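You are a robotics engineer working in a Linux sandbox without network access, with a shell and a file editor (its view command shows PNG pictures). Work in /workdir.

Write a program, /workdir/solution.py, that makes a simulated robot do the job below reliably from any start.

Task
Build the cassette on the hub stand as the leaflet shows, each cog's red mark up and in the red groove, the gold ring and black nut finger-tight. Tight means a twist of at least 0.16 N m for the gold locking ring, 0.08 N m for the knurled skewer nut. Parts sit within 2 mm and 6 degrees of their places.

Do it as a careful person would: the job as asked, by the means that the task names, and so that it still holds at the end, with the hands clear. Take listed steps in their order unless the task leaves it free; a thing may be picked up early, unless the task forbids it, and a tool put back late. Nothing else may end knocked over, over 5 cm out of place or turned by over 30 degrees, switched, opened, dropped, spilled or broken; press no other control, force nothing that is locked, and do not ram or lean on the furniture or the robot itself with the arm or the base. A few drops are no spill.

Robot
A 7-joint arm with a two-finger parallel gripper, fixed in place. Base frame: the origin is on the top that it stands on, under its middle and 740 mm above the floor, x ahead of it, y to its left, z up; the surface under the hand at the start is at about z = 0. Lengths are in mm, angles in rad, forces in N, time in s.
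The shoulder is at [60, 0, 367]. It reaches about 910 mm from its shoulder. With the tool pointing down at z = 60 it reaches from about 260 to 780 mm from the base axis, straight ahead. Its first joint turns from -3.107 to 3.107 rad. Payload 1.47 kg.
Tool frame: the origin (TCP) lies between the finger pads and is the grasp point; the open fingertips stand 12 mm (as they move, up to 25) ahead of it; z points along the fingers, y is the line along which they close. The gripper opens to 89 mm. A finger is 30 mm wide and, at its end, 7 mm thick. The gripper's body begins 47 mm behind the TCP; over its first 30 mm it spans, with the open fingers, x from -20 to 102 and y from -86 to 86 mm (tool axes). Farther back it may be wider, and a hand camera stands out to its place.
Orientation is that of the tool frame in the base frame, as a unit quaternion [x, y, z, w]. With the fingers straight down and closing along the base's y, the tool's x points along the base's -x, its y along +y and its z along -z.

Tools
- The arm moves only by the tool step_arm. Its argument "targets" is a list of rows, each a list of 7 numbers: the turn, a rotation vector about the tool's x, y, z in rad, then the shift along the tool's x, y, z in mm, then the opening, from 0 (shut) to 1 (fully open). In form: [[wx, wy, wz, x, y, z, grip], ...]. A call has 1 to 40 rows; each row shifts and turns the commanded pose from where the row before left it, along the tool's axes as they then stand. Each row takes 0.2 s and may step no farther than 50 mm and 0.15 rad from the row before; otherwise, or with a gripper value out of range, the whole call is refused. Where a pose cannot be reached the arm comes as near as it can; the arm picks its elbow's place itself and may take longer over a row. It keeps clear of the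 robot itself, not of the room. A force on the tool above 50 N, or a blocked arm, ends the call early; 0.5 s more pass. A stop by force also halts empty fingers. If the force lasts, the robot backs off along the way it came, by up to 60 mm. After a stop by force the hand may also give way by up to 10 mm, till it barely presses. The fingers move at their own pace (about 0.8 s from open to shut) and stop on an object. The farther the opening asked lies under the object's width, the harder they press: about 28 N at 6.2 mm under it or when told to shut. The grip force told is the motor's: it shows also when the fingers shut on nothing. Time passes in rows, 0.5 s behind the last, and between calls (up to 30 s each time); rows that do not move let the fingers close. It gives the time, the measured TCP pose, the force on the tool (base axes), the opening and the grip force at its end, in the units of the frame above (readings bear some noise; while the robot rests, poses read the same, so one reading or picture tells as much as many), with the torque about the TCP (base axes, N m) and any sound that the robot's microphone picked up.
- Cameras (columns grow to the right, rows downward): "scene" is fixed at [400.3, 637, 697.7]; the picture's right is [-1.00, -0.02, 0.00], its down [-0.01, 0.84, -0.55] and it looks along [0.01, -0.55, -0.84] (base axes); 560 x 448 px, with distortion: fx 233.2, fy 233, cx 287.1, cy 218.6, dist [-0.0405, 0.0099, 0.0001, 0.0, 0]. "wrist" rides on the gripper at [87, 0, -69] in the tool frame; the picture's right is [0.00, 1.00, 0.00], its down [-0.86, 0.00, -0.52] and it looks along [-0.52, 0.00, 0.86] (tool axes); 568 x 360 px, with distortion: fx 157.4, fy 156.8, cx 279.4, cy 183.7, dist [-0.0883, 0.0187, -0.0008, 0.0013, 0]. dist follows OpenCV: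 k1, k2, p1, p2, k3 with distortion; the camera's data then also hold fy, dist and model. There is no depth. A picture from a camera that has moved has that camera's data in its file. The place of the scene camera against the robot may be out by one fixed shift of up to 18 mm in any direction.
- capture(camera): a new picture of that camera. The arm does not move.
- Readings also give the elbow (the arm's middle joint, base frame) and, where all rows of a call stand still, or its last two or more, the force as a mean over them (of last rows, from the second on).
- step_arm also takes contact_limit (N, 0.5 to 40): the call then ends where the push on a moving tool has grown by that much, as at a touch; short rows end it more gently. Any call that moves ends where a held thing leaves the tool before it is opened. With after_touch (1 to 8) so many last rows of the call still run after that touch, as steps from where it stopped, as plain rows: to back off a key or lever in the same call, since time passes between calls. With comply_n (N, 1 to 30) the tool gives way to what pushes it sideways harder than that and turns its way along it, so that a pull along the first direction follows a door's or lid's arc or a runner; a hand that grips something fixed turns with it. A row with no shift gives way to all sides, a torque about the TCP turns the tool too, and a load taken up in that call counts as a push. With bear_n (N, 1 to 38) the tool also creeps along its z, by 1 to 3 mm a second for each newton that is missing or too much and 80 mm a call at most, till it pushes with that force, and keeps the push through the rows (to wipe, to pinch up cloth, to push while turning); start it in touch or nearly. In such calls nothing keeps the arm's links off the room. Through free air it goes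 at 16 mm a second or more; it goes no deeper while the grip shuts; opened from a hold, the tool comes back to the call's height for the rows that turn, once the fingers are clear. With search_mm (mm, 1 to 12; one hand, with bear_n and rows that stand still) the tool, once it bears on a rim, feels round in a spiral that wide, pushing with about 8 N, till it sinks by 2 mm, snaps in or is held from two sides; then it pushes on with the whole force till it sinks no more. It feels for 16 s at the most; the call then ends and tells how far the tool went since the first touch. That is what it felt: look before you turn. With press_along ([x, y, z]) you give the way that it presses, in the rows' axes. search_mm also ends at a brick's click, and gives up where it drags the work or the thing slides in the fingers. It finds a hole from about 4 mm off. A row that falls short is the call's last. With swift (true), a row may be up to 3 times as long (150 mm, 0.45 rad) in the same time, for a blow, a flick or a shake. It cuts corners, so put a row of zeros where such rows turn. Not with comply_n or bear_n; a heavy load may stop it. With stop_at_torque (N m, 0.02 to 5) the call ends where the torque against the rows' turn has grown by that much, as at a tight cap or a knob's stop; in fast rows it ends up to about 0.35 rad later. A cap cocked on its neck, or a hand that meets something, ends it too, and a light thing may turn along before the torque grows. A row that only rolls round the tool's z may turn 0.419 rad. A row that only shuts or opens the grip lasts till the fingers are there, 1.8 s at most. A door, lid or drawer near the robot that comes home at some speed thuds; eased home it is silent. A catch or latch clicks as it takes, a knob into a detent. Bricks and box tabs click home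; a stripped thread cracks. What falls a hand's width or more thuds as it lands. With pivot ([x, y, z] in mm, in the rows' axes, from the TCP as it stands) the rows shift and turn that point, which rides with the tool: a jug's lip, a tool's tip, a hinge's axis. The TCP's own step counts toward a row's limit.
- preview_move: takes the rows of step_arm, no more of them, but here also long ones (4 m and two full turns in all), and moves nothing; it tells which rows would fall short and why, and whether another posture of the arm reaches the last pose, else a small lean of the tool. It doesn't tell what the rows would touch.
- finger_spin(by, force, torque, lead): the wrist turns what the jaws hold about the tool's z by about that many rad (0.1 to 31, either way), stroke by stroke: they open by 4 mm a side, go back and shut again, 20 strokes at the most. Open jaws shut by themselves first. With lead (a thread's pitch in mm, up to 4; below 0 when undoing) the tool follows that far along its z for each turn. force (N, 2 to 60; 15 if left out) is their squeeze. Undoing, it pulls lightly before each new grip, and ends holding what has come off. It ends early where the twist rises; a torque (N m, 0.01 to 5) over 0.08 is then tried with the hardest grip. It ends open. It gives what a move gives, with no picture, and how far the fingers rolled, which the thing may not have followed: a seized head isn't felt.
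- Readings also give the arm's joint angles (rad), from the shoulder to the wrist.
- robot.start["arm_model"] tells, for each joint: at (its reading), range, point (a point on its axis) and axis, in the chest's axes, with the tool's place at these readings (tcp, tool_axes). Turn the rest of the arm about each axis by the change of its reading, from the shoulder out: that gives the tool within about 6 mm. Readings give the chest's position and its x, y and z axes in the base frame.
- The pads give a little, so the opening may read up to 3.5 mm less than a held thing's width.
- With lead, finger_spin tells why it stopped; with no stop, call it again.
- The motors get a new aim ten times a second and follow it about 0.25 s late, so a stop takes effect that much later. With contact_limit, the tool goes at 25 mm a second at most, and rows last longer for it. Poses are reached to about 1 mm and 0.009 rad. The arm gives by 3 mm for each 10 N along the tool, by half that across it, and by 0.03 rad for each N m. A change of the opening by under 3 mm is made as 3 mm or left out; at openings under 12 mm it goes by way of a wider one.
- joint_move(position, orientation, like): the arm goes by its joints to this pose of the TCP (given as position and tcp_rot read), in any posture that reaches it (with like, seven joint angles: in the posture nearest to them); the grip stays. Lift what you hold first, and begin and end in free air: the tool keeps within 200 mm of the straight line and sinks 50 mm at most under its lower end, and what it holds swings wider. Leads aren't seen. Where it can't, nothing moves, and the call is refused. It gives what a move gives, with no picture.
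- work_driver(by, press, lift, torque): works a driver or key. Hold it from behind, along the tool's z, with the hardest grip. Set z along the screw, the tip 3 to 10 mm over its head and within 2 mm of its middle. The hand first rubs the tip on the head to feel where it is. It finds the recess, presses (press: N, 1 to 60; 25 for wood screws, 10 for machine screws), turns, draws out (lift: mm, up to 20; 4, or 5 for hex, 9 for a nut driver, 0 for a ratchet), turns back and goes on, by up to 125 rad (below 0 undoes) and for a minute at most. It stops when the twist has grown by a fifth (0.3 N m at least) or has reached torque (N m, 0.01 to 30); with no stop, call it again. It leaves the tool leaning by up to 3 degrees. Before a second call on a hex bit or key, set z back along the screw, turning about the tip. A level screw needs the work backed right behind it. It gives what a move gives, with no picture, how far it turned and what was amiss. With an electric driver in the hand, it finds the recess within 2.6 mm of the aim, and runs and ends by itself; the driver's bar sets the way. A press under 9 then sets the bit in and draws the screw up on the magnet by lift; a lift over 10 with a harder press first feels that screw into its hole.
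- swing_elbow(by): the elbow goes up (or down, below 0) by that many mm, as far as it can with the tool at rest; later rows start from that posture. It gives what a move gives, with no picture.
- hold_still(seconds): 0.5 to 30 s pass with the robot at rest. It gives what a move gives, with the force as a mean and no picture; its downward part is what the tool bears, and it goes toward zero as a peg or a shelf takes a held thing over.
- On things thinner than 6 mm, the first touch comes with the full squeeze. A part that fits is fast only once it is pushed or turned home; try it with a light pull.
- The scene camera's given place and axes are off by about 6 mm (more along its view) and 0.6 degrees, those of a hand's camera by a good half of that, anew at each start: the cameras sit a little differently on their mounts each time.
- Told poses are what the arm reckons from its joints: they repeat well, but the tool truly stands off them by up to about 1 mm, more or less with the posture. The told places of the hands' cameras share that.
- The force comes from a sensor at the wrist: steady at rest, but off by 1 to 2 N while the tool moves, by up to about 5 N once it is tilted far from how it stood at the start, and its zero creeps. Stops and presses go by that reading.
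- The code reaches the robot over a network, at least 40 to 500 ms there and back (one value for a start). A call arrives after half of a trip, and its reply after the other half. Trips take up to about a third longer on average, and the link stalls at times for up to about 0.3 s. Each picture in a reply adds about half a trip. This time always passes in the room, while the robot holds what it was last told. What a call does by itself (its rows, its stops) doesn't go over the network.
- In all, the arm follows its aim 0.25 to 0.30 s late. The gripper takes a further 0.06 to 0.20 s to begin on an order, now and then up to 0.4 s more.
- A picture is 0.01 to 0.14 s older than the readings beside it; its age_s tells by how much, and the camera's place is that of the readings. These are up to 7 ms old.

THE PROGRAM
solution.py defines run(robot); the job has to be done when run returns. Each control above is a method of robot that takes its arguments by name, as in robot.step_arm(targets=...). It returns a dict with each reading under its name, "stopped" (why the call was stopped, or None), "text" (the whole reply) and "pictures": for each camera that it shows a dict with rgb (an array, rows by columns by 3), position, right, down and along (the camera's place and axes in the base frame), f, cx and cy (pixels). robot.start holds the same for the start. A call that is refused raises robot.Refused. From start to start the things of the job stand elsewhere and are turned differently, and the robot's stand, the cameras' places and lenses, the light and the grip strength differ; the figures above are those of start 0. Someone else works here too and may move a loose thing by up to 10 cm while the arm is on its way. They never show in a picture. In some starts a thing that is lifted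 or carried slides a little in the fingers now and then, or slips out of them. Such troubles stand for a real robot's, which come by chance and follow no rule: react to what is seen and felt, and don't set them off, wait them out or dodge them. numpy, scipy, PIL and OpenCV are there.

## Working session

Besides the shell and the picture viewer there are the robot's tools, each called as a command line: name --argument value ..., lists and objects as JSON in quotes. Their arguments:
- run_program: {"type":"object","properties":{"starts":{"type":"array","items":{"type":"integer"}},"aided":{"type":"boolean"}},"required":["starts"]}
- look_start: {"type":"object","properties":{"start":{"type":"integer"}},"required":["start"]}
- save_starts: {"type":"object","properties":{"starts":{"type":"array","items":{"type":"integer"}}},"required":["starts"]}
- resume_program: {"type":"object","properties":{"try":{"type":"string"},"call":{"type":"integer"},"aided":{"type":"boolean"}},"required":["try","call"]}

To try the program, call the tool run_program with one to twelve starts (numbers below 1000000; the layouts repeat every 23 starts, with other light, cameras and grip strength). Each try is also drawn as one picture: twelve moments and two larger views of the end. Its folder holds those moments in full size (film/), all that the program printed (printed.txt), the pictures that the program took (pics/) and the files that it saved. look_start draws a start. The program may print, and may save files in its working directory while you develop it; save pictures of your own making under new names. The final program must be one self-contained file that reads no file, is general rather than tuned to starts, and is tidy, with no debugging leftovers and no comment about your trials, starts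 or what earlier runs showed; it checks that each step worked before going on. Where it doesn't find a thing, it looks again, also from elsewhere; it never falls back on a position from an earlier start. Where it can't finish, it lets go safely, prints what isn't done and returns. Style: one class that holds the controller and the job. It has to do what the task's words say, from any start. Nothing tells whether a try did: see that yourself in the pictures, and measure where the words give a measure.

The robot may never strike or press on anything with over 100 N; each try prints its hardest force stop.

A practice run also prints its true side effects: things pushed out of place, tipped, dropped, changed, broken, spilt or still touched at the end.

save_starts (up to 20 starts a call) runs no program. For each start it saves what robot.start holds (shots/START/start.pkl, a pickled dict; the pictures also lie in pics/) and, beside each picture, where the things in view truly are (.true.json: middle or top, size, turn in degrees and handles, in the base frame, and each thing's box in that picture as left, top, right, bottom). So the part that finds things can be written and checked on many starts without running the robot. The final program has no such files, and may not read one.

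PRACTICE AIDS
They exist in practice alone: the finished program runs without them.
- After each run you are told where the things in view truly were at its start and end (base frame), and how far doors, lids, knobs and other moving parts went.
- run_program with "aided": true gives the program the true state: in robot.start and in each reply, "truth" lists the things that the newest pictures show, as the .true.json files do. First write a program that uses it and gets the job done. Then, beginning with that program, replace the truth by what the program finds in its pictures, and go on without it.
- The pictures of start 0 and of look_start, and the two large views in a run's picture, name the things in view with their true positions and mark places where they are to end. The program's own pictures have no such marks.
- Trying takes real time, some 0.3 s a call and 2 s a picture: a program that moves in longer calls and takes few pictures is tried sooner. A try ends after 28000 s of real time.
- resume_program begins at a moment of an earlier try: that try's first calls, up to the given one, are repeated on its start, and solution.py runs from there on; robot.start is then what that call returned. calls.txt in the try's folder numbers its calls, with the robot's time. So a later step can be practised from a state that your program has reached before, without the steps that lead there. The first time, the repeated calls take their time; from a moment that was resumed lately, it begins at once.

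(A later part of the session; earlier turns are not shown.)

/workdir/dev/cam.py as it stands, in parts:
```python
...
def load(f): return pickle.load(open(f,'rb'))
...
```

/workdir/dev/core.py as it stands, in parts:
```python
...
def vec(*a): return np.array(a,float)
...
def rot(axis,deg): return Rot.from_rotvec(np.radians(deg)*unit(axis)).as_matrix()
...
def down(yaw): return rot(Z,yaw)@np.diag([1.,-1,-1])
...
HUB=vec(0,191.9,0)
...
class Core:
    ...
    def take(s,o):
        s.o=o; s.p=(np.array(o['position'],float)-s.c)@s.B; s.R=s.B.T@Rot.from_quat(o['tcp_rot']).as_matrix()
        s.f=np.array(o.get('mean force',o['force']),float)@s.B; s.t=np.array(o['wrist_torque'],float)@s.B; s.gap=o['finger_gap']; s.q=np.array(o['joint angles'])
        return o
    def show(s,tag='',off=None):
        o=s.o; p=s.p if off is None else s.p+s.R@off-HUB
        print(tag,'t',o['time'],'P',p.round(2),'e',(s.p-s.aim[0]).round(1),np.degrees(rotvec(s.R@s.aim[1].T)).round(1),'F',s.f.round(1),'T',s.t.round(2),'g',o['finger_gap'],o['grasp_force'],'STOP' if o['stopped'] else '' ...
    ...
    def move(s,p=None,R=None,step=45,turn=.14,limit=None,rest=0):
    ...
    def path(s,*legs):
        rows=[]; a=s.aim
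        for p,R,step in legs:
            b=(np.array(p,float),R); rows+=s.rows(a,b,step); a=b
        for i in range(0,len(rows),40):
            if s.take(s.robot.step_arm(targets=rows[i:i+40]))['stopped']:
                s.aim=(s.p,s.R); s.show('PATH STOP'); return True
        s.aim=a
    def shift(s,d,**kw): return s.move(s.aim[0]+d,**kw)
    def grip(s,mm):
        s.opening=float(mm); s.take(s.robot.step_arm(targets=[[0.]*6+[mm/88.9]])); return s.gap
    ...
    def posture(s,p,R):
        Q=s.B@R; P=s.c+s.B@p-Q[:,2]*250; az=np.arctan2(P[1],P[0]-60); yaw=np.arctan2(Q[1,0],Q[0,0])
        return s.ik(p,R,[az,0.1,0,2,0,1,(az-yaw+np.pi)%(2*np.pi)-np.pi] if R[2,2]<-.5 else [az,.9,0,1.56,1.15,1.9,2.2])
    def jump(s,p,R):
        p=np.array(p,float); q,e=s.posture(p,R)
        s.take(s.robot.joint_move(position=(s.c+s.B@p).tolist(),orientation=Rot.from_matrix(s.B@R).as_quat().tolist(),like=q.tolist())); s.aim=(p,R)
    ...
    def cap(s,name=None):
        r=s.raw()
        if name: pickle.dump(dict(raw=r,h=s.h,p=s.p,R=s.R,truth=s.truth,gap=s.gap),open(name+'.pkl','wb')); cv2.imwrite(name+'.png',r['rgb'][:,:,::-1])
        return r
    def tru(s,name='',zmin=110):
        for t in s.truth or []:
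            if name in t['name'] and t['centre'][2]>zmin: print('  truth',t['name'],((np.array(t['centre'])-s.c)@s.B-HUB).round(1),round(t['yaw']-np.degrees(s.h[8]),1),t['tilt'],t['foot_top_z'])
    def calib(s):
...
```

```bash
cd /workdir; cat > dev/job.py <<'E'
RIM=163.
COGS={32:(205,252,78.4,66.5),28:(-205,252,70,58.5),24:(205,205,62.3,50.5),21:(-205,205,56,44.5),18:(-205,158,50.3,38.5),16:(205,158,46,34.3)}
class Job(Core):
    def hold(s,C,Q):
        s.off=s.R.T@(C-s.p); s.off[1]=0; s.Q=s.aim[1].T@Q
    def hand(s,x,y,z,Q=np.eye(3)):
        R=Q@s.Q.T; return HUB+[x,y,z]-R@s.off,R
    def lean(s,C,R0,d):
        for a in range(0,31,3):
            R=R0@rot(Y,a); q,e=s.posture(C-R[:,2]*d,R)
            if e<1 and q[3]>.8: return R
    def search(s,w,n=4):
        s.take(s.robot.step_arm(targets=[[0]*6+[s.opening/88.9]]*2,bear_n=n,search_mm=w,press_along=(s.R.T@-Z).tolist())); s.aim=(s.p,s.R); s.show(' search',s.off)
    def pickflat(s,C,yaw,width,depth):
        R=s.lean(C,down(yaw),depth); P=C-R[:,2]*depth; s.opening=width+13
        s.path((vec(*P[:2],max(110,s.aim[0][2])),R,45),(P+Z*25,R,45)); s.move(P,step=5,limit=6); s.show(' at')
        s.grip(width-7); s.show(' grip')
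    def spacer(s,k,top,ex=0,ey=0,ez=0):
        print('SPACER',k,ex,ey,ez)
        C=vec(234-78*k,0,23.5); s.pickflat(C,0,41,19.5); s.hold(C,np.eye(3)); s.off+=s.Q@vec(ex,ey,ez)
        T=rot(Y,14); P,R=s.aim
        s.path((P+Z*10,R,5),(vec(*P[:2],235),R,45),(*s.hand(4,0,215,T),45),(*s.hand(4,0,175,T),20),(*s.hand(4,0,RIM+3.8,T),3)); s.show(' tilted',s.off); s.cap(f'sp{k}a'); s.tru('spacer',160)
        s.move(*s.hand(-4,0,RIM+3.8,T),step=1,limit=2.5); s.show(' side',s.off)
        x=(s.aim[0]+s.aim[1]@s.off)[0]-.8
        s.path((*s.hand(x,0,RIM+3.8,T),5),(*s.hand(x,0,RIM+1.8,rot(Y,7)),5),(*s.hand(x-.3,0,RIM-.4),5)); s.show(' level',s.off)
        m=s.p+s.R@s.off-HUB
        s.path((*s.hand(x,0,RIM-1.5),5),(*s.hand(m[0]+.3,m[1],RIM-2.5),5)); s.show(' free',s.off)
        s.move(*s.hand(m[0]+.3,m[1],top+2),step=3,limit=4); s.show(' seat',s.off)
        s.grip(50); s.move([*s.aim[0][:2],235]); s.cap(f'sp{k}b'); s.tru('spacer')
    def cog(s,n,top):
        print('COG',n)
        *C,r=COGS[n]; C=vec(*C); d=50 if n>18 else 49
        R=rot(Y,-10 if C[0]>0 else -5)@down(0); P=C-R[:,2]*d; s.opening=20
        s.path((vec(*P[:2],235),R,45),(vec(*P[:2],C[2]+r+35),R,45)); s.cap(f'c{n}a'); s.move(P,step=5,limit=6); s.show(' at')
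        s.grip(0); s.show(' grip')
        s.hold(C,rot(Y,-5)@rot([0,-1,1],180))
        s.path((P+Z*30,R,15),(vec(*P[:2],300),R,45))
        s.jump(*s.hand(0,0,250)); s.show(' over',s.off)
        s.path((*s.hand(0,0,200),40),(*s.hand(0,0,168),16)); s.cap(f'c{n}b'); s.tru('cog',160)
        s.move(*s.hand(0,0,158),step=1,limit=3); s.show(' touch',s.off)
        for a in (0,2.5,-2.5):
            if s.p[2]<161.5: break
            if a: s.move(*s.hand(0,0,166,rot(Z,a))); s.move(*s.hand(0,0,158,rot(Z,a)),step=1,limit=3)
            s.search(3)
        s.shift(-Z*40,step=4,limit=4); s.show(' seat',s.off)
        s.opening=8; s.shift(Z*3.5,rest=2); s.show(' open',s.off); s.cap(f'c{n}c')
        P,R=s.aim; s.path((P-R[:,2]*(r-24+4),R,15),(P-R[:,2]*(r-24+10)+Z*10,R,15)); s.show(' out',s.off); s.cap(f'c{n}d'); s.tru('tooth')
        s.move([*s.aim[0][:2],250]); s.jump([0,40,250],down(0))
    def flatcog(s,n):
        print('FLAT',n)
        C,yaw,w,d={14:(vec(200,80,21),-25,60,18),12:(vec(-200,80,24),40,51,19.5)}[n]
        s.pickflat(C,yaw-90+(360/14*4 if n==14 else 60),w,d); s.hold(C,rot(Z,yaw)); P,R=s.aim
        s.path((P+Z*10,R,5),(vec(*P[:2],235),R,45),(*s.hand(0,0,215),45),(*s.hand(0,0,172),20)); s.show(' over',s.off); s.cap(f'c{n}b'); s.tru('cog',160)
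        s.move(*s.hand(0,0,158),step=1,limit=2); s.show(' touch',s.off); s.cap(f'c{n}c'); s.tru('cog',150)
        s.search(3,3); s.cap(f'c{n}d'); s.tru('cog')
        s.grip(w+9); s.move([*s.aim[0][:2],235]); s.cap(f'c{n}e'); s.tru('cog')
    def spin(s,**k):
        s.take(s.robot.finger_spin(**k)); s.aim=(s.p,s.R); s.opening=s.gap; s.show(' spin',s.off); print(s.q)
    def ring(s):
        print('RING')
        C=vec(-95,70,28.5); s.pickflat(C,0,39,23.5); s.hold(C,np.eye(3)); P,R=s.aim
        s.path((P+Z*15,R,5),(vec(*P[:2],240),R,45),(*s.hand(0,0,215),45),(*s.hand(0,0,178),20)); s.show(' over',s.off); s.cap('ringa'); s.tru('ring')
        s.move(*s.hand(0,0,160),step=1,limit=3); s.show(' touch',s.off); s.cap('ringb'); s.tru('ring')
        for k in range(3):
            s.spin(by=20,force=15,torque=.25,lead=1); s.cap(f'ringc{k}'); s.tru('ring')
            if s.o['stopped']: break
        s.grip(50); s.move([*s.aim[0][:2],240]); s.cap('ringd'); s.tru('ring'); s.jump([0,40,250],down(0))
    def nut(s,C):
        print('NUT',C)
        s.pickflat(C,0,17,21); s.hold(C,np.eye(3)); P,R=s.aim
        s.path((P+Z*15,R,5),(vec(*P[:2],245),R,45),(*s.hand(0,0,222),45),(*s.hand(0,0,205),10)); s.show(' over',s.off); s.cap('nuta'); s.tru('nut')
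        s.move(*s.hand(0,0,175),step=1,limit=3); s.show(' touch',s.off); s.cap('nutb'); s.tru('nut')
        for k in range(3):
            s.spin(by=20,force=15,torque=.13,lead=.8); s.cap(f'nutc{k}'); s.tru('nut')
            if s.o['stopped']: break
        s.grip(40); s.move([*s.aim[0][:2],250]); s.cap('nutd'); s.tru('nut')
E
cat > dev/e1.py <<'E'
def run(robot):
    s=Job(robot); x=round(robot.start['position'][0]); s.calib()
    if x in (346,458):
        s.spacer(0,122); s.cog(32,125); s.spacer(1,127,0,.8,0); s.cog(28,130); s.spacer(2,132,1,-1.2,0)
    elif x in (278,):
        for k,e in enumerate([(0,0,0),(0,1.3,0),(0,-1.3,0),(2,0,1),(-2,0,-1),(0,1,1),(0,-1,-1)]): s.spacer(k,122+3*k,*e)
    elif x in (434,178):
        for n in (24,21,18,16): s.cog(n,125)
    elif x in (454,116):
        s.flatcog(14); s.flatcog(12); s.ring()
    else:
        s.move([0,0,400]); s.cap('high'); C=[((np.array(t['centre'])-s.c)@s.B) for t in s.truth if 'nut' in t['name']]
        s.move([0,0,235])
        if x==384: s.ring()
        s.nut(C[0])
E
cat dev/core.py dev/job.py dev/e1.py > solution.py; python3 - <<'E'
import json,numpy as np
for st in range(23):
    T=json.load(open(f'/workdir/shots/{st}/pics/000_scene.true.json'))['things']; T2=json.load(open(f'/workdir/shots/{st}/pics/000_wrist.true.json'))['things']
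    sp=np.array([t['centre'] for t in T if t['name']=='cog spacer']); d=sp[-1]-sp[0]; a=np.arctan2(d[1],d[0]); B=np.array([[np.cos(a),-np.sin(a),0],[np.sin(a),np.cos(a),0],[0,0,1]]); c=sp[-1]-B[:,0]*234; c[2]=0
    print(st,[(((t['centre']-c)@B).round().tolist(),t['size']) for t in T+T2 if 'nut' in t['name']][:1],set(t['name'] for t in T+T2 if 'cog' not in t['name']))
E
```

```text
0 [] {'gold locking ring'}
1 [] {'gold locking ring'}
2 [] {'gold locking ring'}
3 [] {'gold locking ring'}
4 [] {'gold locking ring'}
5 [] {'gold locking ring'}
6 [] {'gold locking ring'}
7 [] {'gold locking ring'}
8 [] {'gold locking ring'}
9 [] {'gold locking ring'}
10 [] {'gold locking ring'}
11 [] {'gold locking ring'}
12 [] {'gold locking ring'}
13 [] {'gold locking ring'}
14 [([-17.0, 262.0, 22.0], [19.0, 19.0, 20.0])] {'knurled skewer nut', 'gold locking ring'}
15 [] {'gold locking ring'}
16 [] {'gold locking ring'}
17 [] {'gold locking ring'}
18 [] {'gold locking ring'}
19 [] {'gold locking ring'}
20 [] {'gold locking ring'}
21 [] {'gold locking ring'}
22 [] {'gold locking ring'}
```

```bash
cd /workdir; python3 - <<'E'
s=open('dev/e1.py').read()
s=s.replace("s.move([0,0,400]); s.cap('high')","s.move([0,-60,180]); s.cap('high')").replace("if x==384: s.ring()","s.ring()")
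open('dev/e1.py','w').write(s)
E
cat dev/core.py dev/job.py dev/e1.py > solution.py
```

```text
(no output)
```

run_program --starts '[10,8,1,2,7,3,6]' --aided true

```text
start 10: the program crashed; ended at 44 s after 30 calls; force stops 0; side effects: cog is still touched; picture: runs/020_start10/film.png
truly, at the start (base frame, mm): cog spacer middle [328.0, -63.0, 24.0], turned 3.0 degrees; thirty two tooth cog middle [753.0, 213.0, 78.0], turned -177.0 degrees; cog spacer middle [406.0, -59.0, 24.0], turned 3.0 degrees; twenty eight tooth cog middle [343.0, 190.0, 70.0], turned -177.0 degrees; cog spacer middle [484.0, -54.0, 24.0], turned 3.0 degrees; twenty four tooth cog middle [755.0, 166.0, 62.0], turned -177.0 degrees; cog spacer middle [562.0, -50.0, 24.0], turned 3.0 degrees; twenty one tooth cog middle [346.0, 143.0, 56.0], turned -177.0 degrees; cog spacer middle [640.0, -46.0, 24.0], turned 3.0 degrees; eighteen tooth cog middle [348.0, 96.0, 50.0], turned -177.0 degrees; cog spacer middle [717.0, -41.0, 24.0], turned 3.0 degrees; sixteen tooth cog middle [758.0, 119.0, 46.0], turned -177.0 degrees; cog spacer middle [795.0, -37.0, 24.0], turned 3.0 degrees; fourteen tooth cog middle [757.0, 41.0, 21.0], turned -22.0 degrees; twelve tooth cog middle [358.0, 19.0, 22.0], turned 43.0 degrees; gold locking ring middle [463.0, 15.0, 25.0], turned 3.0 degrees
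truly, at the end (base frame, mm): cog spacer middle [328.0, -63.0, 24.0], turned 3.0 degrees; thirty two tooth cog middle [753.0, 213.0, 249.0], turned -177.0 degrees; cog spacer middle [406.0, -59.0, 24.0], turned 3.0 degrees; twenty eight tooth cog middle [343.0, 190.0, 70.0], turned -177.0 degrees; cog spacer middle [484.0, -54.0, 24.0], turned 3.0 degrees; twenty four tooth cog middle [755.0, 166.0, 62.0], turned -177.0 degrees; cog spacer middle [562.0, -50.0, 24.0], turned 3.0 degrees; twenty one tooth cog middle [346.0, 143.0, 56.0], turned -177.0 degrees; cog spacer middle [640.0, -46.0, 24.0], turned 3.0 degrees; eighteen tooth cog middle [348.0, 96.0, 50.0], turned -177.0 degrees; cog spacer middle [717.0, -41.0, 24.0], turned 3.0 degrees; sixteen tooth cog middle [758.0, 119.0, 46.0], turned -177.0 degrees; cog spacer middle [551.0, 142.0, 128.0], turned 8.0 degrees; fourteen tooth cog middle [757.0, 41.0, 21.0], turned -22.0 degrees; twelve tooth cog middle [358.0, 19.0, 22.0], turned 43.0 degrees; gold locking ring middle [463.0, 15.0, 25.0], turned 3.0 degrees
cal [-0.4582, -0.3701, -4.6321, -0.0014, 0.0002, -0.0056, 561.8296, -50.3509, 0.0547] 0.11089121211978181
SPACER 0 0 0 0
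 at t 20.7 P [230.51  -0.05  42.9 ] e [-0.4 -0.   0.1] [-0.1 -0.1 -0. ] F [ 0.3 -0.2 -0.4] T [0.03 0.03 0.  ] g 54.0 0.0 
 grip t 22.4 P [230.72   0.14  42.8 ] e [-0.2  0.1  0. ] [-0.1 -0.1 -0. ] F [ 0.4 -0.  -0.3] T [ 0.06  0.06 -0.1 ] g 41.2 21.8 
 tilted t 26.8 P [  3.76  -0.32 166.98] e [-0.3 -0.2  0.2] [-0.2 -0.1 -0. ] F [-0.4 -0.1  0.4] T [ 0.02 -0.06  0.01] g 41.2 21.0 
  truth cog spacer [  3.7   0.5 167. ] -0.1 14 [160.0, 173.0]
 side t 28.7 P [ -0.31  -0.4  167.18] e [ 0.  -0.3  0.4] [-0.2 -0.2 -0. ] F [ 1.2 -0.2  0.4] T [ 0.06 -0.03 -0.01] g 41.2 20.9 STOP
 level t 29.9 P [ -1.37  -0.4  162.89] e [ 0.2 -0.3  0.3] [-0.2  0.2 -0. ] F [-0.  -0.1  0.1] T [ 0.02 -0.    0.  ] g 41.2 21.0 
 free t 30.9 P [ -0.51  -0.04 161.29] e [0.6 0.4 0.8] [-0.3  0.1  0.1] F [1.3 0.4 1.1] T [ 0.08 -0.02  0.02] g 41.2 20.5 
 seat t 32.8 P [ -0.12  -0.12 146.19] e [1.  0.3 0. ] [-0.1  0.1  0.1] F [ 1.7  0.5 -0.6] T [0.06 0.05 0.02] g 41.2 21.1 STOP
  truth cog spacer [ -0.3   0.8 128. ] 4.9 0 [126.0, 129.0]
COG 32
 at t 39.9 P [196.93 251.97 128.4 ] e [ 0.6 -0.   0.8] [-0.1 -0.1  0.1] F [-0.  -0.5 -0.4] T [ 0.08 -0.01  0.02] g 20.4 0.0 
 grip t 41.0 P [196.83 251.97 128.3 ] e [ 0.5 -0.   0.7] [-0.1 -0.1  0.1] F [ 0.1 -0.7 -0.2] T [0.11 0.01 0.02] g 1.6 18.5 
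Traceback (most recent call last):
  File "solution.py", line 235, in run
    s.spacer(0,122); s.cog(32,125); s.spacer(1,127,0,.8,0); s.cog(28,130); s.spacer(2,132,1,-1.2,0)
                     ~~~~~^^^^^^^^
  File "solution.py", line 193, in cog
    s.jump(*s.hand(0,0,250)); s.show(' over',s.off)
    ~~~~~~^^^^^^^^^^^^^^^^^^
  File "solution.py", line 137, in jump
    s.take(s.robot.joint_move(position=(s.c+s.B@p).tolist(),orientation=Rot.from_matrix(s.B@R).as_quat().tolist(),like=q.tolist())); s.aim=(p,R)
           ~~~~~~~~~~~~~~~~~~^^^^^^^^^^^^^^^^^^^^^^^^^^^^^^^^^^^^^^^^^^^^^^^^^^^^^^^^^^^^^^^^^^^^^^^^^^^^^^^^^^^^^^^^^^^^^^^^^^^^^
Refused: it found no way there; nothing moved

start 8: the program ran to its end; ended at 197 s after 87 calls; force stops 0; side effects: none; picture: runs/020_start8/film.png
truly, at the start (base frame, mm): cog spacer middle [324.0, -241.0, 24.0], turned -4.0 degrees; thirty two tooth cog middle [779.0, -20.0, 78.0], turned 176.0 degrees; cog spacer middle [402.0, -247.0, 24.0], turned -4.0 degrees; twenty eight tooth cog middle [370.0, 8.0, 70.0], turned 176.0 degrees; cog spacer middle [479.0, -252.0, 24.0], turned -4.0 degrees; twenty four tooth cog middle [776.0, -67.0, 62.0], turned 176.0 degrees; cog spacer middle [557.0, -257.0, 24.0], turned -4.0 degrees; twenty one tooth cog middle [367.0, -39.0, 56.0], turned 176.0 degrees; cog spacer middle [635.0, -263.0, 24.0], turned -4.0 degrees; eighteen tooth cog middle [364.0, -86.0, 50.0], turned 176.0 degrees; cog spacer middle [713.0, -268.0, 24.0], turned -4.0 degrees; sixteen tooth cog middle [773.0, -114.0, 46.0], turned 176.0 degrees; cog spacer middle [791.0, -273.0, 24.0], turned -4.0 degrees; fourteen tooth cog middle [762.0, -191.0, 21.0], turned -29.0 degrees;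 twelve tooth cog middle [363.0, -164.0, 22.0], turned 36.0 degrees; gold locking ring middle [467.0, -181.0, 25.0], turned -4.0 degrees
truly, at the end (base frame, mm): cog spacer middle [324.0, -241.0, 24.0], turned -4.0 degrees; thirty two tooth cog middle [779.0, -21.0, 78.0], turned 176.0 degrees; cog spacer middle [402.0, -247.0, 24.0], turned -4.0 degrees; twenty eight tooth cog middle [576.0, -67.0, 161.0], turned 7.0 degrees; cog spacer middle [479.0, -252.0, 24.0], turned -4.0 degrees; twenty four tooth cog middle [775.0, -67.0, 62.0], turned 176.0 degrees; cog spacer middle [557.0, -257.0, 24.0], turned -4.0 degrees; twenty one tooth cog middle [367.0, -39.0, 56.0], turned 176.0 degrees; cog spacer middle [578.0, -67.0, 162.0], turned -4.0 degrees; eighteen tooth cog middle [363.0, -86.0, 50.0], turned 176.0 degrees; sixteen tooth cog middle [773.0, -114.0, 46.0], turned 176.0 degrees; cog spacer middle [570.0, -66.0, 128.0], turned 11.0 degrees; fourteen tooth cog middle [762.0, -191.0, 21.0], turned -29.0 degrees; twelve tooth cog middle [363.0, -164.0, 22.0], turned 36.0 degrees; gold locking ring middle [467.0, -181.0, 25.0], turned -4.0 degrees; knurled skewer nut middle [688.0, -128.0, 22.0], turned 3.0 degrees
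  0.   0.1] F [ 0.5 -0.3 -0.7] T [-0.18  0.02  0.09] g 1.6 24.7 
  truth twenty eight tooth cog [ -0.7  -0.7 168. ] -0.2 0 [167.0, 169.0]
  truth cog spacer [  1.3  -0.5 166. ] 9.8 0 [164.0, 167.0]
 touch t 109.5 P [ -0.3    0.01 167.37] e [-0.2  0.   0. ] [0.1 0.2 0.1] F [ 0.2 -0.6  0.4] T [-0.1   0.02  0.04] g 1.6 24.6 STOP
 search t 127.0 P [  3.85  -3.48 166.91] e [0. 0. 0.] [0. 0. 0.] F [ 0.8 -0.3  2.8] T [0.07 0.01 0.03] g 1.6 24.6  the tool went since the first touch: [-0.4, -3.2, -1.3]
 search t 146.5 P [  3.57  -1.03 166.4 ] e [0. 0. 0.] [0. 0. 0.] F [ 1.5 -0.8  3.1] T [ 0.02 -0.01 -0.04] g 1.6 24.6  the tool went since the first touch: [2.7, 1.0, -2.1]
 search t 166.5 P [ -0.27  -2.28 166.  ] e [0. 0. 0.] [0. 0. 0.] F [ 1.  -0.5  3. ] T [0.01 0.02 0.09] g 1.6 25.3  the tool went since the first touch: [0.8, -1.2, -0.7]
 seat t 167.8 P [ -0.13  -2.47 165.98] e [ 0.2 -0.2  0. ] [ 0.1 -0.2  0.1] F [ 0.7 -0.4  0.6] T [-0.03  0.03  0.11] g 1.6 24.7 STOP
 open t 169.2 P [ -0.66  -2.1  168.94] e [-0.3  0.2 -0.3] [-0.2  0.2  0.1] F [ 0.8 -0.4  0.3] T [-0.08  0.02  0.13] g 7.9 0.0 
 out t 171.5 P [ -0.24 -45.87 178.74] e [-0.2  0.9 -0.5] [-0.2  0.2  0.1] F [0.4 0.1 0. ] T [-0.02  0.02  0.08] g 7.9 0.1 
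  truth twenty eight tooth cog [  1.4  -2.5 166. ] 1.8 15 [144.0, 187.0]
SPACER 2 1 -1.2 0
 at t 181.6 P [78.55 -0.22 43.2 ] e [ 0.6 -0.2  0.2] [0.2 0.1 0.2] F [ 0.3 -0.1 -0.2] T [0.01 0.06 0.  ] g 54.4 0.1 
 grip t 183.6 P [78.55 -0.22 43.1 ] e [ 0.6 -0.2  0.1] [0.2 0.1 0.2] F [ 0.4 -0.3 -0. ] T [-0.09  0.04 -0.07] g 41.2 22.4 
 tilted t 187.8 P [  5.48   0.67 170.64] e [1.4 0.5 3.9] [ 0.5 -0.2  0.1] F [0.  1.  7.3] T [ 0.18  0.15 -0.03] g 41.2 20.6 
  truth cog spacer [  4.2   1.7 171. ] -0.2 14 [165.0, 178.0]
  truth cog spacer [  8.4  -2.1 162. ] 9.8 18 [153.0, 171.0]
 side t 189.8 P [  4.51   1.17 170.72] e [0.4 1.1 4. ] [ 0.3 -0.4 -0. ] F [ 0.6 -0.4  0.3] T [ 0.04  0.1  -0.02] g 41.2 20.5 STOP
 level t 191.2 P [  6.71   0.62 171.91] e [3.5 0.6 9.3] [ 0.1 -1.   0. ] F [ 1.5 -1.1  6.8] T [ 0.02  0.13 -0.02] g 41.2 20.6 
 free t 192.5 P [  9.36   0.54 171.7 ] e [ 2.2 -0.2 11.2] [ 0.2 -0.6 -0.1] F [-4.1 -1.8 12.3] T [0.06 0.23 0.01] g 41.2 20.5 
 seat t 193.8 P [  8.68   0.79 171.8 ] e [ 1.4  0.1 11.3] [ 0.3 -0.7 -0.1] F [ 0.5 -0.9  0.8] T [0.08 0.09 0.  ] g 41.2 20.4 STOP
  truth cog spacer [  7.4  -1.1 162. ] -0.2 43 [146.0, 178.0]
  truth cog spacer [  4.4  -1.3 158. ] 20.8 42 [139.0, 177.0]
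  truth cog spacer [ -0.7  -0.7 128. ] 14.8 0 [126.0, 129.0]

start 1: the program ran to its end; ended at 143 s after 96 calls; force stops 0; side effects: none; picture: runs/020_start1/film.png
truly, at the start (base frame, mm): cog spacer middle [314.0, -224.0, 24.0], turned -1.0 degrees; thirty two tooth cog middle [759.0, 18.0, 78.0], turned 179.0 degrees; cog spacer middle [392.0, -226.0, 24.0], turned -1.0 degrees; twenty eight tooth cog middle [349.0, 27.0, 70.0], turned 179.0 degrees; cog spacer middle [470.0, -228.0, 24.0], turned -1.0 degrees; twenty four tooth cog middle [758.0, -29.0, 62.0], turned 179.0 degrees; cog spacer middle [548.0, -230.0, 24.0], turned -1.0 degrees; twenty one tooth cog middle [348.0, -20.0, 56.0], turned 179.0 degrees; cog spacer middle [626.0, -231.0, 24.0], turned -1.0 degrees; eighteen tooth cog middle [347.0, -67.0, 50.0], turned 179.0 degrees; cog spacer middle [704.0, -233.0, 24.0], turned -1.0 degrees; sixteen tooth cog middle [757.0, -76.0, 46.0], turned 179.0 degrees; cog spacer middle [782.0, -235.0, 24.0], turned -1.0 degrees; fourteen tooth cog middle [750.0, -154.0, 21.0], turned -26.0 degrees; twelve tooth cog middle [350.0, -145.0, 22.0], turned 39.0 degrees; gold locking ring middle [455.0, -157.0, 25.0], turned -1.0 degrees
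truly, at the end (base frame, mm): cog spacer middle [314.0, -225.0, 24.0], turned -1.0 degrees; thirty two tooth cog middle [759.0, 17.0, 78.0], turned 179.0 degrees; cog spacer middle [549.0, -39.0, 167.0], turned 0.0 degrees; twenty eight tooth cog middle [349.0, 27.0, 70.0], turned 179.0 degrees; cog spacer middle [470.0, -230.0, 24.0], turned -2.0 degrees; twenty four tooth cog middle [758.0, -29.0, 62.0], turned 179.0 degrees; cog spacer middle [548.0, -230.0, 24.0], turned -1.0 degrees; twenty one tooth cog middle [348.0, -20.0, 56.0], turned 179.0 degrees; cog spacer middle [559.0, -37.0, 160.0], turned -4.0 degrees; eighteen tooth cog middle [347.0, -67.0, 50.0], turned 179.0 degrees; cog spacer middle [555.0, -37.0, 158.0], turned -3.0 degrees; sixteen tooth cog middle [757.0, -76.0, 46.0], turned 179.0 degrees; cog spacer middle [552.0, -37.0, 128.0], turned -15.0 degrees; fourteen tooth cog middle [750.0, -154.0, 21.0], turned -26.0 degrees; twelve tooth cog middle [350.0, -145.0, 22.0], turned 39.0 degrees; gold locking ring middle [455.0, -158.0, 25.0], turned -1.0 degrees
 36 [143.0, 172.0]
  truth cog spacer [ -0.7   1.3 128. ] -13.7 0 [126.0, 129.0]
SPACER 5 0 1 1
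 at t 111.2 P [-156.27   -0.04   45.6 ] e [-0.3 -0.   2.6] [-0.1 -0.   0.1] F [-0.2  0.1  0. ] T [-0.01 -0.03  0.01] g 54.0 0.1 
 grip t 112.9 P [-156.17   -0.14   45.6 ] e [-0.2 -0.1  2.6] [-0.1 -0.  -0.1] F [-0.1  0.1  0.4] T [-0.02 -0.01  0.01] g 41.2 21.5 
 tilted t 117.0 P [  3.53   0.33 169.69] e [-0.5  0.3  2.9] [ 0.1  0.  -0.1] F [0.1 0.1 0.3] T [0.02 0.02 0.01] g 41.2 21.3 
  truth cog spacer [  3.4  -0.6 168. ] 0.3 14 [162.0, 175.0]
 side t 119.3 P [ -4.01  -0.65 169.68] e [-0.  -0.7  2.9] [ 0.1 -0.1 -0.1] F [-0.1 -0.1  0.3] T [0.06 0.   0.  ] g 41.2 21.2 
 level t 120.5 P [ -3.75   0.86 167.8 ] e [1.2 0.8 5.2] [ 0.1 -0.3  0.2] F [1.  0.5 3.1] T [ 0.08 -0.03  0.  ] g 41.2 21.2 
 free t 121.5 P [ -2.94   1.03 167.6 ] e [0.5 0.2 7.1] [ 0.  -0.1  0.2] F [-2.4  0.4  7.3] T [0.01 0.08 0.03] g 41.2 21.0 
 seat t 122.5 P [ -3.05   0.93 167.5 ] e [0.3 0.1 7. ] [ 0.  -0.3  0.3] F [ 0.  -0.2  0.4] T [-0.    0.03  0.  ] g 41.2 20.7 STOP
  truth cog spacer [ -3.6   0.2 167. ] 0.3 12 [161.0, 173.0]
  truth cog spacer [  6.3   1.5 160. ] -3.7 29 [147.0, 173.0]
  truth cog spacer [  2.3   1.4 159. ] -2.7 29 [146.0, 171.0]
  truth cog spacer [ -0.7   1.3 128. ] -13.7 0 [126.0, 129.0]
SPACER 6 0 -1 -1
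 at t 129.2 P [-234.      0.38   49.4 ] e [-0.   0.4  6.4] [ 0.  -0.2 -0.1] F [ 0.3 -0.2  0.4] T [ 0.03  0.06 -0.01] g 54.4 0.1 
 grip t 130.4 P [-234.      0.18   49.7 ] e [0.  0.2 6.7] [ 0.  -0.2 -0.1] F [ 0.1 -0.1  0.9] T [0.04 0.05 0.  ] g 34.4 0.1 
 tilted t 134.8 P [  4.03   0.67 173.14] e [0.  0.8 6.3] [-0.2  0.   0.1] F [-0.1 -0.1  0.2] T [0.05 0.01 0.  ] g 34.4 0.1 
  truth cog spacer [ -3.6   0.2 167. ] 0.3 12 [161.0, 173.0]
 side t 137.1 P [ -4.1    0.09 174.32] e [-0.2  0.2  7.5] [-0.2 -0.1  0.1] F [ 0.4 -0.1  0.6] T [ 0.05  0.05 -0.01] g 34.4 0.0 
 level t 138.2 P [ -4.92  -0.01 169.6 ] e [ 0.1 -0.   7. ] [ 0.  -0.1  0.1] F [ 0.2 -0.2  0.4] T [0.04 0.04 0.01] g 34.4 0.0 
 free t 139.2 P [ -4.92   0.09 167.2 ] e [-0.4  0.1  6.7] [ 0.  -0.1  0.1] F [ 0.1 -0.3  0.2] T [0.06 0.02 0.01] g 34.4 0.0 
 seat t 140.4 P [ -4.22   0.01 165.9 ] e [0.3 0.  5.4] [ 0.  -0.1  0.1] F [-0.3 -0.2  1.1] T [0.03 0.01 0.01] g 34.4 0.7 STOP
  truth cog spacer [ -3.6  -0.8 167. ] 1.3 5 [163.0, 171.0]
  truth cog spacer [  6.3   1.5 160. ] -2.7 30 [147.0, 173.0]
  truth cog spacer [  2.3   1.4 158. ] -1.7 30 [146.0, 171.0]
  truth cog spacer [ -0.7   1.3 128. ] -13.7 0 [126.0, 129.0]

start 2: the program crashed; ended at 28 s after 18 calls; force stops 0; side effects: cog is still touched; picture: runs/020_start2/film.png
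truly, at the start (base frame, mm): cog spacer middle [296.0, -106.0, 24.0], turned -4.0 degrees; thirty two tooth cog middle [752.0, 115.0, 78.0], turned 176.0 degrees; cog spacer middle [374.0, -111.0, 24.0], turned -4.0 degrees; twenty eight tooth cog middle [343.0, 144.0, 70.0], turned 176.0 degrees; cog spacer middle [452.0, -116.0, 24.0], turned -4.0 degrees; twenty four tooth cog middle [748.0, 68.0, 62.0], turned 176.0 degrees; cog spacer middle [529.0, -122.0, 24.0], turned -4.0 degrees; twenty one tooth cog middle [339.0, 97.0, 56.0], turned 176.0 degrees; cog spacer middle [607.0, -127.0, 24.0], turned -4.0 degrees; eighteen tooth cog middle [336.0, 50.0, 50.0], turned 176.0 degrees; cog spacer middle [685.0, -133.0, 24.0], turned -4.0 degrees; sixteen tooth cog middle [745.0, 21.0, 46.0], turned 176.0 degrees; cog spacer middle [763.0, -138.0, 24.0], turned -4.0 degrees; fourteen tooth cog middle [735.0, -56.0, 21.0], turned -29.0 degrees; twelve tooth cog middle [336.0, -28.0, 22.0], turned 36.0 degrees; gold locking ring middle [440.0, -45.0, 25.0], turned -4.0 degrees
truly, at the end (base frame, mm): cog spacer middle [296.0, -106.0, 24.0], turned -4.0 degrees; thirty two tooth cog middle [752.0, 115.0, 78.0], turned 176.0 degrees; cog spacer middle [374.0, -111.0, 24.0], turned -4.0 degrees; twenty eight tooth cog middle [343.0, 144.0, 70.0], turned 176.0 degrees; cog spacer middle [452.0, -116.0, 24.0], turned -4.0 degrees; twenty four tooth cog middle [748.0, 69.0, 249.0], turned 176.0 degrees; cog spacer middle [529.0, -122.0, 24.0], turned -4.0 degrees; twenty one tooth cog middle [339.0, 97.0, 56.0], turned 176.0 degrees; cog spacer middle [607.0, -127.0, 24.0], turned -4.0 degrees; eighteen tooth cog middle [336.0, 50.0, 50.0], turned 176.0 degrees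; cog spacer middle [685.0, -133.0, 24.0], turned -4.0 degrees; sixteen tooth cog middle [745.0, 21.0, 46.0], turned 176.0 degrees; cog spacer middle [763.0, -138.0, 24.0], turned -4.0 degrees; fourteen tooth cog middle [735.0, -56.0, 21.0], turned -29.0 degrees; twelve tooth cog middle [336.0, -28.0, 22.0], turned 36.0 degrees; gold locking ring middle [440.0, -45.0, 25.0], turned -4.0 degrees
cal [1.6621, -0.309, 2.2427, -0.0068, 0.0063, 0.0035, 529.6598, -122.7192, -0.0708] 0.08257108951725911
COG 24
 at t 23.4 P [196.07 204.31 111.  ] e [-0.2 -0.7 -0.5] [-0.1  0.1  0.1] F [ 0.1 -0.3 -0.1] T [ 0.04  0.02 -0.02] g 19.9 0.0 
 grip t 24.6 P [196.35 204.63 111.7 ] e [ 0.  -0.4  0.2] [-0.1  0.1  0.1] F [ 0.1 -0.1 -0. ] T [ 0.03  0.05 -0.01] g 1.7 21.4 
Traceback (most recent call last):
  File "solution.py", line 239, in run
    for n in (24,21,18,16): s.cog(n,125)
                            ~~~~~^^^^^^^
  File "solution.py", line 193, in cog
    s.jump(*s.hand(0,0,250)); s.show(' over',s.off)
    ~~~~~~^^^^^^^^^^^^^^^^^^
  File "solution.py", line 137, in jump
    s.take(s.robot.joint_move(position=(s.c+s.B@p).tolist(),orientation=Rot.from_matrix(s.B@R).as_quat().tolist(),like=q.tolist())); s.aim=(p,R)
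           ~~~~~~~~~~~~~~~~~~^^^^^^^^^^^^^^^^^^^^^^^^^^^^^^^^^^^^^^^^^^^^^^^^^^^^^^^^^^^^^^^^^^^^^^^^^^^^^^^^^^^^^^^^^^^^^^^^^^^^^
Refused: it found no way there; nothing moved

start 7: the program crashed; ended at 34 s after 18 calls; force stops 0; side effects: cog is still touched; picture: runs/020_start7/film.png
truly, at the start (base frame, mm): cog spacer middle [334.0, 140.0, 24.0], turned 50.0 degrees; thirty two tooth cog middle [426.0, 637.0, 78.0], turned -130.0 degrees; cog spacer middle [385.0, 199.0, 24.0], turned 50.0 degrees; twenty eight tooth cog middle [161.0, 324.0, 70.0], turned -130.0 degrees; cog spacer middle [435.0, 259.0, 24.0], turned 50.0 degrees; twenty four tooth cog middle [461.0, 607.0, 62.0], turned -130.0 degrees; cog spacer middle [485.0, 318.0, 24.0], turned 50.0 degrees; twenty one tooth cog middle [197.0, 294.0, 56.0], turned -130.0 degrees; cog spacer middle [536.0, 378.0, 24.0], turned 50.0 degrees; eighteen tooth cog middle [232.0, 264.0, 50.0], turned -130.0 degrees; cog spacer middle [586.0, 437.0, 24.0], turned 50.0 degrees; sixteen tooth cog middle [497.0, 577.0, 46.0], turned -130.0 degrees; cog spacer middle [636.0, 497.0, 24.0], turned 50.0 degrees; fourteen tooth cog middle [553.0, 523.0, 21.0], turned 25.0 degrees; twelve tooth cog middle [295.0, 217.0, 22.0], turned 90.0 degrees; gold locking ring middle [371.0, 291.0, 25.0], turned 50.0 degrees
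truly, at the end (base frame, mm): cog spacer middle [334.0, 140.0, 24.0], turned 50.0 degrees; thirty two tooth cog middle [426.0, 637.0, 78.0], turned -130.0 degrees; cog spacer middle [385.0, 199.0, 24.0], turned 50.0 degrees; twenty eight tooth cog middle [161.0, 324.0, 70.0], turned -130.0 degrees; cog spacer middle [435.0, 259.0, 24.0], turned 50.0 degrees; twenty four tooth cog middle [461.0, 607.0, 251.0], turned -130.0 degrees; cog spacer middle [485.0, 318.0, 24.0], turned 50.0 degrees; twenty one tooth cog middle [197.0, 294.0, 56.0], turned -130.0 degrees; cog spacer middle [536.0, 378.0, 24.0], turned 50.0 degrees; eighteen tooth cog middle [232.0, 264.0, 50.0], turned -130.0 degrees; cog spacer middle [586.0, 437.0, 24.0], turned 50.0 degrees; sixteen tooth cog middle [497.0, 577.0, 46.0], turned -130.0 degrees; cog spacer middle [636.0, 497.0, 24.0], turned 50.0 degrees; fourteen tooth cog middle [553.0, 523.0, 21.0], turned 25.0 degrees; twelve tooth cog middle [295.0, 217.0, 22.0], turned 90.0 degrees; gold locking ring middle [371.0, 291.0, 25.0], turned 50.0 degrees
cal [1.0039, 3.3868, -4.1576, -0.0, 0.0078, -0.0023, 485.5168, 318.5321, 0.8702] 0.10222241635587181
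COG 24
 at t 29.6 P [195.98 204.67 111.2 ] e [-0.3 -0.3 -0.3] [-0.  -0.1 -0.1] F [-0.4 -0.2 -0.7] T [ 0.02 -0.09  0.01] g 19.7 0.0 
 grip t 31.2 P [196.06 204.74 111.4 ] e [-0.3 -0.3 -0.1] [-0.  -0.1 -0.1] F [-0.4 -0.1 -0.7] T [ 0.02 -0.09  0.01] g 1.7 24.5 
Traceback (most recent call last):
  File "solution.py", line 239, in run
    for n in (24,21,18,16): s.cog(n,125)
                            ~~~~~^^^^^^^
  File "solution.py", line 193, in cog
    s.jump(*s.hand(0,0,250)); s.show(' over',s.off)
    ~~~~~~^^^^^^^^^^^^^^^^^^
  File "solution.py", line 137, in jump
    s.take(s.robot.joint_move(position=(s.c+s.B@p).tolist(),orientation=Rot.from_matrix(s.B@R).as_quat().tolist(),like=q.tolist())); s.aim=(p,R)
           ~~~~~~~~~~~~~~~~~~^^^^^^^^^^^^^^^^^^^^^^^^^^^^^^^^^^^^^^^^^^^^^^^^^^^^^^^^^^^^^^^^^^^^^^^^^^^^^^^^^^^^^^^^^^^^^^^^^^^^^
Refused: it found no way there; nothing moved

start 3: the program ran to its end; ended at 292 s after 53 calls; force stops 0; side effects: none; picture: runs/020_start3/film.png
truly, at the start (base frame, mm): cog spacer middle [341.0, -125.0, 24.0], turned 3.0 degrees; thirty two tooth cog middle [767.0, 150.0, 78.0], turned -177.0 degrees; cog spacer middle [419.0, -121.0, 24.0], turned 3.0 degrees; twenty eight tooth cog middle [357.0, 128.0, 70.0], turned -177.0 degrees; cog spacer middle [497.0, -117.0, 24.0], turned 3.0 degrees; twenty four tooth cog middle [769.0, 103.0, 62.0], turned -177.0 degrees; cog spacer middle [575.0, -113.0, 24.0], turned 3.0 degrees; twenty one tooth cog middle [360.0, 81.0, 56.0], turned -177.0 degrees; cog spacer middle [653.0, -108.0, 24.0], turned 3.0 degrees; eighteen tooth cog middle [362.0, 34.0, 50.0], turned -177.0 degrees; cog spacer middle [731.0, -104.0, 24.0], turned 3.0 degrees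; sixteen tooth cog middle [772.0, 56.0, 46.0], turned -177.0 degrees; cog spacer middle [809.0, -100.0, 24.0], turned 3.0 degrees; fourteen tooth cog middle [771.0, -22.0, 21.0], turned -22.0 degrees; twelve tooth cog middle [371.0, -43.0, 22.0], turned 43.0 degrees; gold locking ring middle [476.0, -47.0, 25.0], turned 3.0 degrees
truly, at the end (base frame, mm): cog spacer middle [341.0, -125.0, 24.0], turned 3.0 degrees; thirty two tooth cog middle [767.0, 150.0, 78.0], turned -177.0 degrees; cog spacer middle [419.0, -121.0, 24.0], turned 3.0 degrees; twenty eight tooth cog middle [357.0, 128.0, 70.0], turned -177.0 degrees; cog spacer middle [497.0, -117.0, 24.0], turned 3.0 degrees; twenty four tooth cog middle [769.0, 103.0, 62.0], turned -177.0 degrees; cog spacer middle [575.0, -112.0, 24.0], turned 3.0 degrees; twenty one tooth cog middle [360.0, 81.0, 56.0], turned -177.0 degrees; cog spacer middle [653.0, -108.0, 24.0], turned 3.0 degrees; eighteen tooth cog middle [362.0, 35.0, 50.0], turned -177.0 degrees; cog spacer middle [731.0, -104.0, 24.0], turned 3.0 degrees; sixteen tooth cog middle [771.0, 56.0, 46.0], turned -177.0 degrees; cog spacer middle [809.0, -100.0, 24.0], turned 3.0 degrees; fourteen tooth cog middle [565.0, 79.0, 127.0], turned 3.0 degrees; twelve tooth cog middle [560.0, 77.0, 161.0], turned 19.0 degrees; gold locking ring middle [476.0, -45.0, 26.0], turned 3.0 degrees
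.0]
 search t 50.2 P [ -0.92  -0.03 127.7 ] e [0. 0. 0.] [0. 0. 0.] F [ 0.3 -0.1  1.9] T [-0.09 -0.06  0.03] g 60.5 26.9  the tool went since the first touch: [-0.3, 0.1, 0.1]
  truth fourteen tooth cog [  0.7   1.4 129. ] -0.0 1 [127.0, 130.0]
  truth fourteen tooth cog [  0.6   0.4 127. ] -0.0 0 [126.0, 128.0]
FLAT 12
 at t 56.7 P [-198.76   81.96   43.6 ] e [1.2 2.  0.1] [0.4 0.3 0.4] F [-0.2  0.2  0. ] T [-0.03 -0.03  0.  ] g 64.0 0.0 
 grip t 58.4 P [-198.66   81.96   43.9 ] e [1.3 2.  0.4] [0.4 0.3 0.4] F [-0.2  0.1  0.3] T [-0.03 -0.05  0.  ] g 52.5 27.7 
 over t 62.2 P [  0.04   2.78 172.61] e [0.  2.7 0.6] [ 0.3 -0.1  0.6] F [-0.3  0.3 -0.2] T [-0.05 -0.04 -0.01] g 52.5 27.9 
  truth twelve tooth cog [  0.8   3.4 171. ] 1.0 0 [169.0, 174.0]
 touch t 64.7 P [  0.21   2.97 166.92] e [0.2 2.9 0. ] [0.4 0.  0.7] F [-0.1  0.5  0.2] T [-0.08 -0.04  0.  ] g 52.5 27.3 STOP
  truth twelve tooth cog [  0.8   3.4 165. ] 1.0 0 [163.0, 168.0]
 search t 75.6 P [ -7.31   0.97 167.12] e [0. 0. 0.] [0. 0. 0.] F [-1.   0.2  2.6] T [-0.04  0.    0.  ] g 52.5 27.2  the tool went since the first touch: [-7.1, -2.3, 0.6]
  truth fourteen tooth cog [  0.6   0.4 127. ] -0.0 0 [126.0, 128.0]
  truth twelve tooth cog [ -7.3   1.8 166. ] -2.0 4 [162.0, 171.0]
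  truth fourteen tooth cog [  0.6   0.4 127. ] -0.0 0 [126.0, 128.0]
  truth twelve tooth cog [ -5.4  -0.3 161. ] -2.0 43 [140.0, 182.0]
RING
 at t 82.3 P [-94.84  70.07  52.2 ] e [0.2 0.1 0.2] [ 0.   0.  -0.2] F [-0.3  0.1  0.4] T [-0.01 -0.04  0.  ] g 52.5 0.0 
 grip t 83.5 P [-94.02  70.43  53.3 ] e [1.  0.4 1.3] [ 0.1 -0.2 -0.2] F [0.1 0.6 1.8] T [ 0.04 -0.02 -0.01] g 32.3 0.3 
 over t 86.8 P [ -0.05   0.39 177.51] e [-0.   0.4 -0.5] [ 0.   0.  -0.2] F [0.1 0.2 0.1] T [-0.04  0.02  0.  ] g 32.3 0.0 
 touch t 88.5 P [  1.15   0.23 174.81] e [1.1 0.2 0. ] [ 0.   0.  -0.2] F [-0.2  0.7  0.6] T [-0.05 -0.03  0.  ] g 32.3 0.3 STOP
 spin t 156.6 P [  0.15   1.47 178.31] e [0. 0. 0.] [0. 0. 0.] F [-0.1  0.3  0.3] T [-0.02 -0.02 -0.01] g 12.8 0.1  fingers rolled: 10.769 strokes: 9
[ 0.517  0.314 -0.382  2.044  0.161  0.812  1.358]
 spin t 224.3 P [  0.18   0.78 179.82] e [0. 0. 0.] [0. 0. 0.] F [-0.1  0.2  0.3] T [-0.01  0.   -0.01] g 12.8 0.1  fingers rolled: 12.531 strokes: 9
[ 0.487  0.311 -0.358  2.042  0.164  0.815  1.332]
 spin t 285.0 P [  0.01   0.2  179.61] e [0. 0. 0.] [0. 0. 0.] F [0.5 0.3 0.2] T [-0.03  0.02 -0.01] g 12.8 0.0  fingers rolled: 17.628 strokes: 7
[ 0.972  0.433 -0.883  2.037  0.456  0.869  3.058]

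start 6: the program crashed; ended at 59 s after 28 calls; force stops 0; side effects: none; picture: runs/020_start6/film.png
truly, at the start (base frame, mm): cog spacer middle [299.0, -97.0, 24.0], turned -5.0 degrees; thirty two tooth cog middle [758.0, 117.0, 78.0], turned 175.0 degrees; cog spacer middle [377.0, -104.0, 24.0], turned -5.0 degrees; twenty eight tooth cog middle [349.0, 151.0, 70.0], turned 175.0 degrees; cog spacer middle [455.0, -110.0, 24.0], turned -5.0 degrees; twenty four tooth cog middle [754.0, 70.0, 62.0], turned 175.0 degrees; cog spacer middle [532.0, -117.0, 24.0], turned -5.0 degrees; twenty one tooth cog middle [345.0, 105.0, 56.0], turned 175.0 degrees; cog spacer middle [610.0, -123.0, 24.0], turned -5.0 degrees; eighteen tooth cog middle [341.0, 58.0, 50.0], turned 175.0 degrees; cog spacer middle [688.0, -130.0, 24.0], turned -5.0 degrees; sixteen tooth cog middle [750.0, 24.0, 46.0], turned 175.0 degrees; cog spacer middle [766.0, -136.0, 24.0], turned -5.0 degrees; fourteen tooth cog middle [738.0, -53.0, 21.0], turned -30.0 degrees; twelve tooth cog middle [340.0, -20.0, 22.0], turned 35.0 degrees; gold locking ring middle [444.0, -39.0, 25.0], turned -5.0 degrees
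truly, at the end (base frame, mm): cog spacer middle [299.0, -97.0, 24.0], turned -5.0 degrees; thirty two tooth cog middle [758.0, 117.0, 78.0], turned 175.0 degrees; cog spacer middle [377.0, -104.0, 24.0], turned -5.0 degrees; twenty eight tooth cog middle [349.0, 151.0, 70.0], turned 175.0 degrees; cog spacer middle [455.0, -110.0, 24.0], turned -5.0 degrees; twenty four tooth cog middle [754.0, 70.0, 62.0], turned 175.0 degrees; cog spacer middle [532.0, -117.0, 24.0], turned -5.0 degrees; twenty one tooth cog middle [345.0, 105.0, 56.0], turned 175.0 degrees; cog spacer middle [610.0, -123.0, 24.0], turned -5.0 degrees; eighteen tooth cog middle [341.0, 58.0, 50.0], turned 175.0 degrees; cog spacer middle [688.0, -130.0, 24.0], turned -5.0 degrees; sixteen tooth cog middle [750.0, 24.0, 46.0], turned 175.0 degrees; cog spacer middle [766.0, -136.0, 24.0], turned -5.0 degrees; fourteen tooth cog middle [738.0, -53.0, 21.0], turned -30.0 degrees; twelve tooth cog middle [340.0, -20.0, 22.0], turned 35.0 degrees; gold locking ring middle [445.0, -49.0, 23.0], turned -9.0 degrees
cal [2.3869, 4.0258, 1.5933, -0.0073, 0.0012, -0.0007, 532.6031, -115.8516, -0.0806] 0.11736904875527898
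RING
 at t 29.8 P [-94.76  70.15  51.8 ] e [ 0.2  0.1 -0.2] [-0.1 -0.  -0.1] F [-0.1  0.2  0.3] T [-0.03 -0.02  0.  ] g 52.0 0.0 
 grip t 31.4 P [-95.35  70.    52.5 ] e [-0.3  0.   0.5] [-0.2  0.1  0. ] F [-0.2  0.4  2.2] T [-0.05 -0.03  0.  ] g 32.0 0.0 
 over t 35.1 P [ -0.2    0.48 177.3 ] e [-0.2  0.5 -0.7] [-0.1 -0.  -0.1] F [-0.3  0.3  0.5] T [-0.05 -0.05  0.  ] g 32.0 0.1 
 touch t 40.4 P [  0.54  -0.11 161.3 ] e [ 0.5 -0.   0. ] [-0.2 -0.  -0.1] F [-0.1  0.1  0.9] T [-0.04 -0.06  0.  ] g 32.3 0.9 STOP
 spin t 53.5 P [  1.23  -0.64 164.1 ] e [0. 0. 0.] [0. 0. 0.] F [-0.5  0.2  0.2] T [-0.02 -0.07  0.  ] g 27.5 0.1 STOP fingers rolled: 0.209 strokes: 2 stopped: the twist at the wrist rose to the torque asked for
[ 0.01   0.276  0.147  2.128 -0.059  0.74   0.473]
Traceback (most recent call last):
  File "solution.py", line 246, in run
    s.nut(C[0])
          ~^^^
IndexError: list index out of range
```

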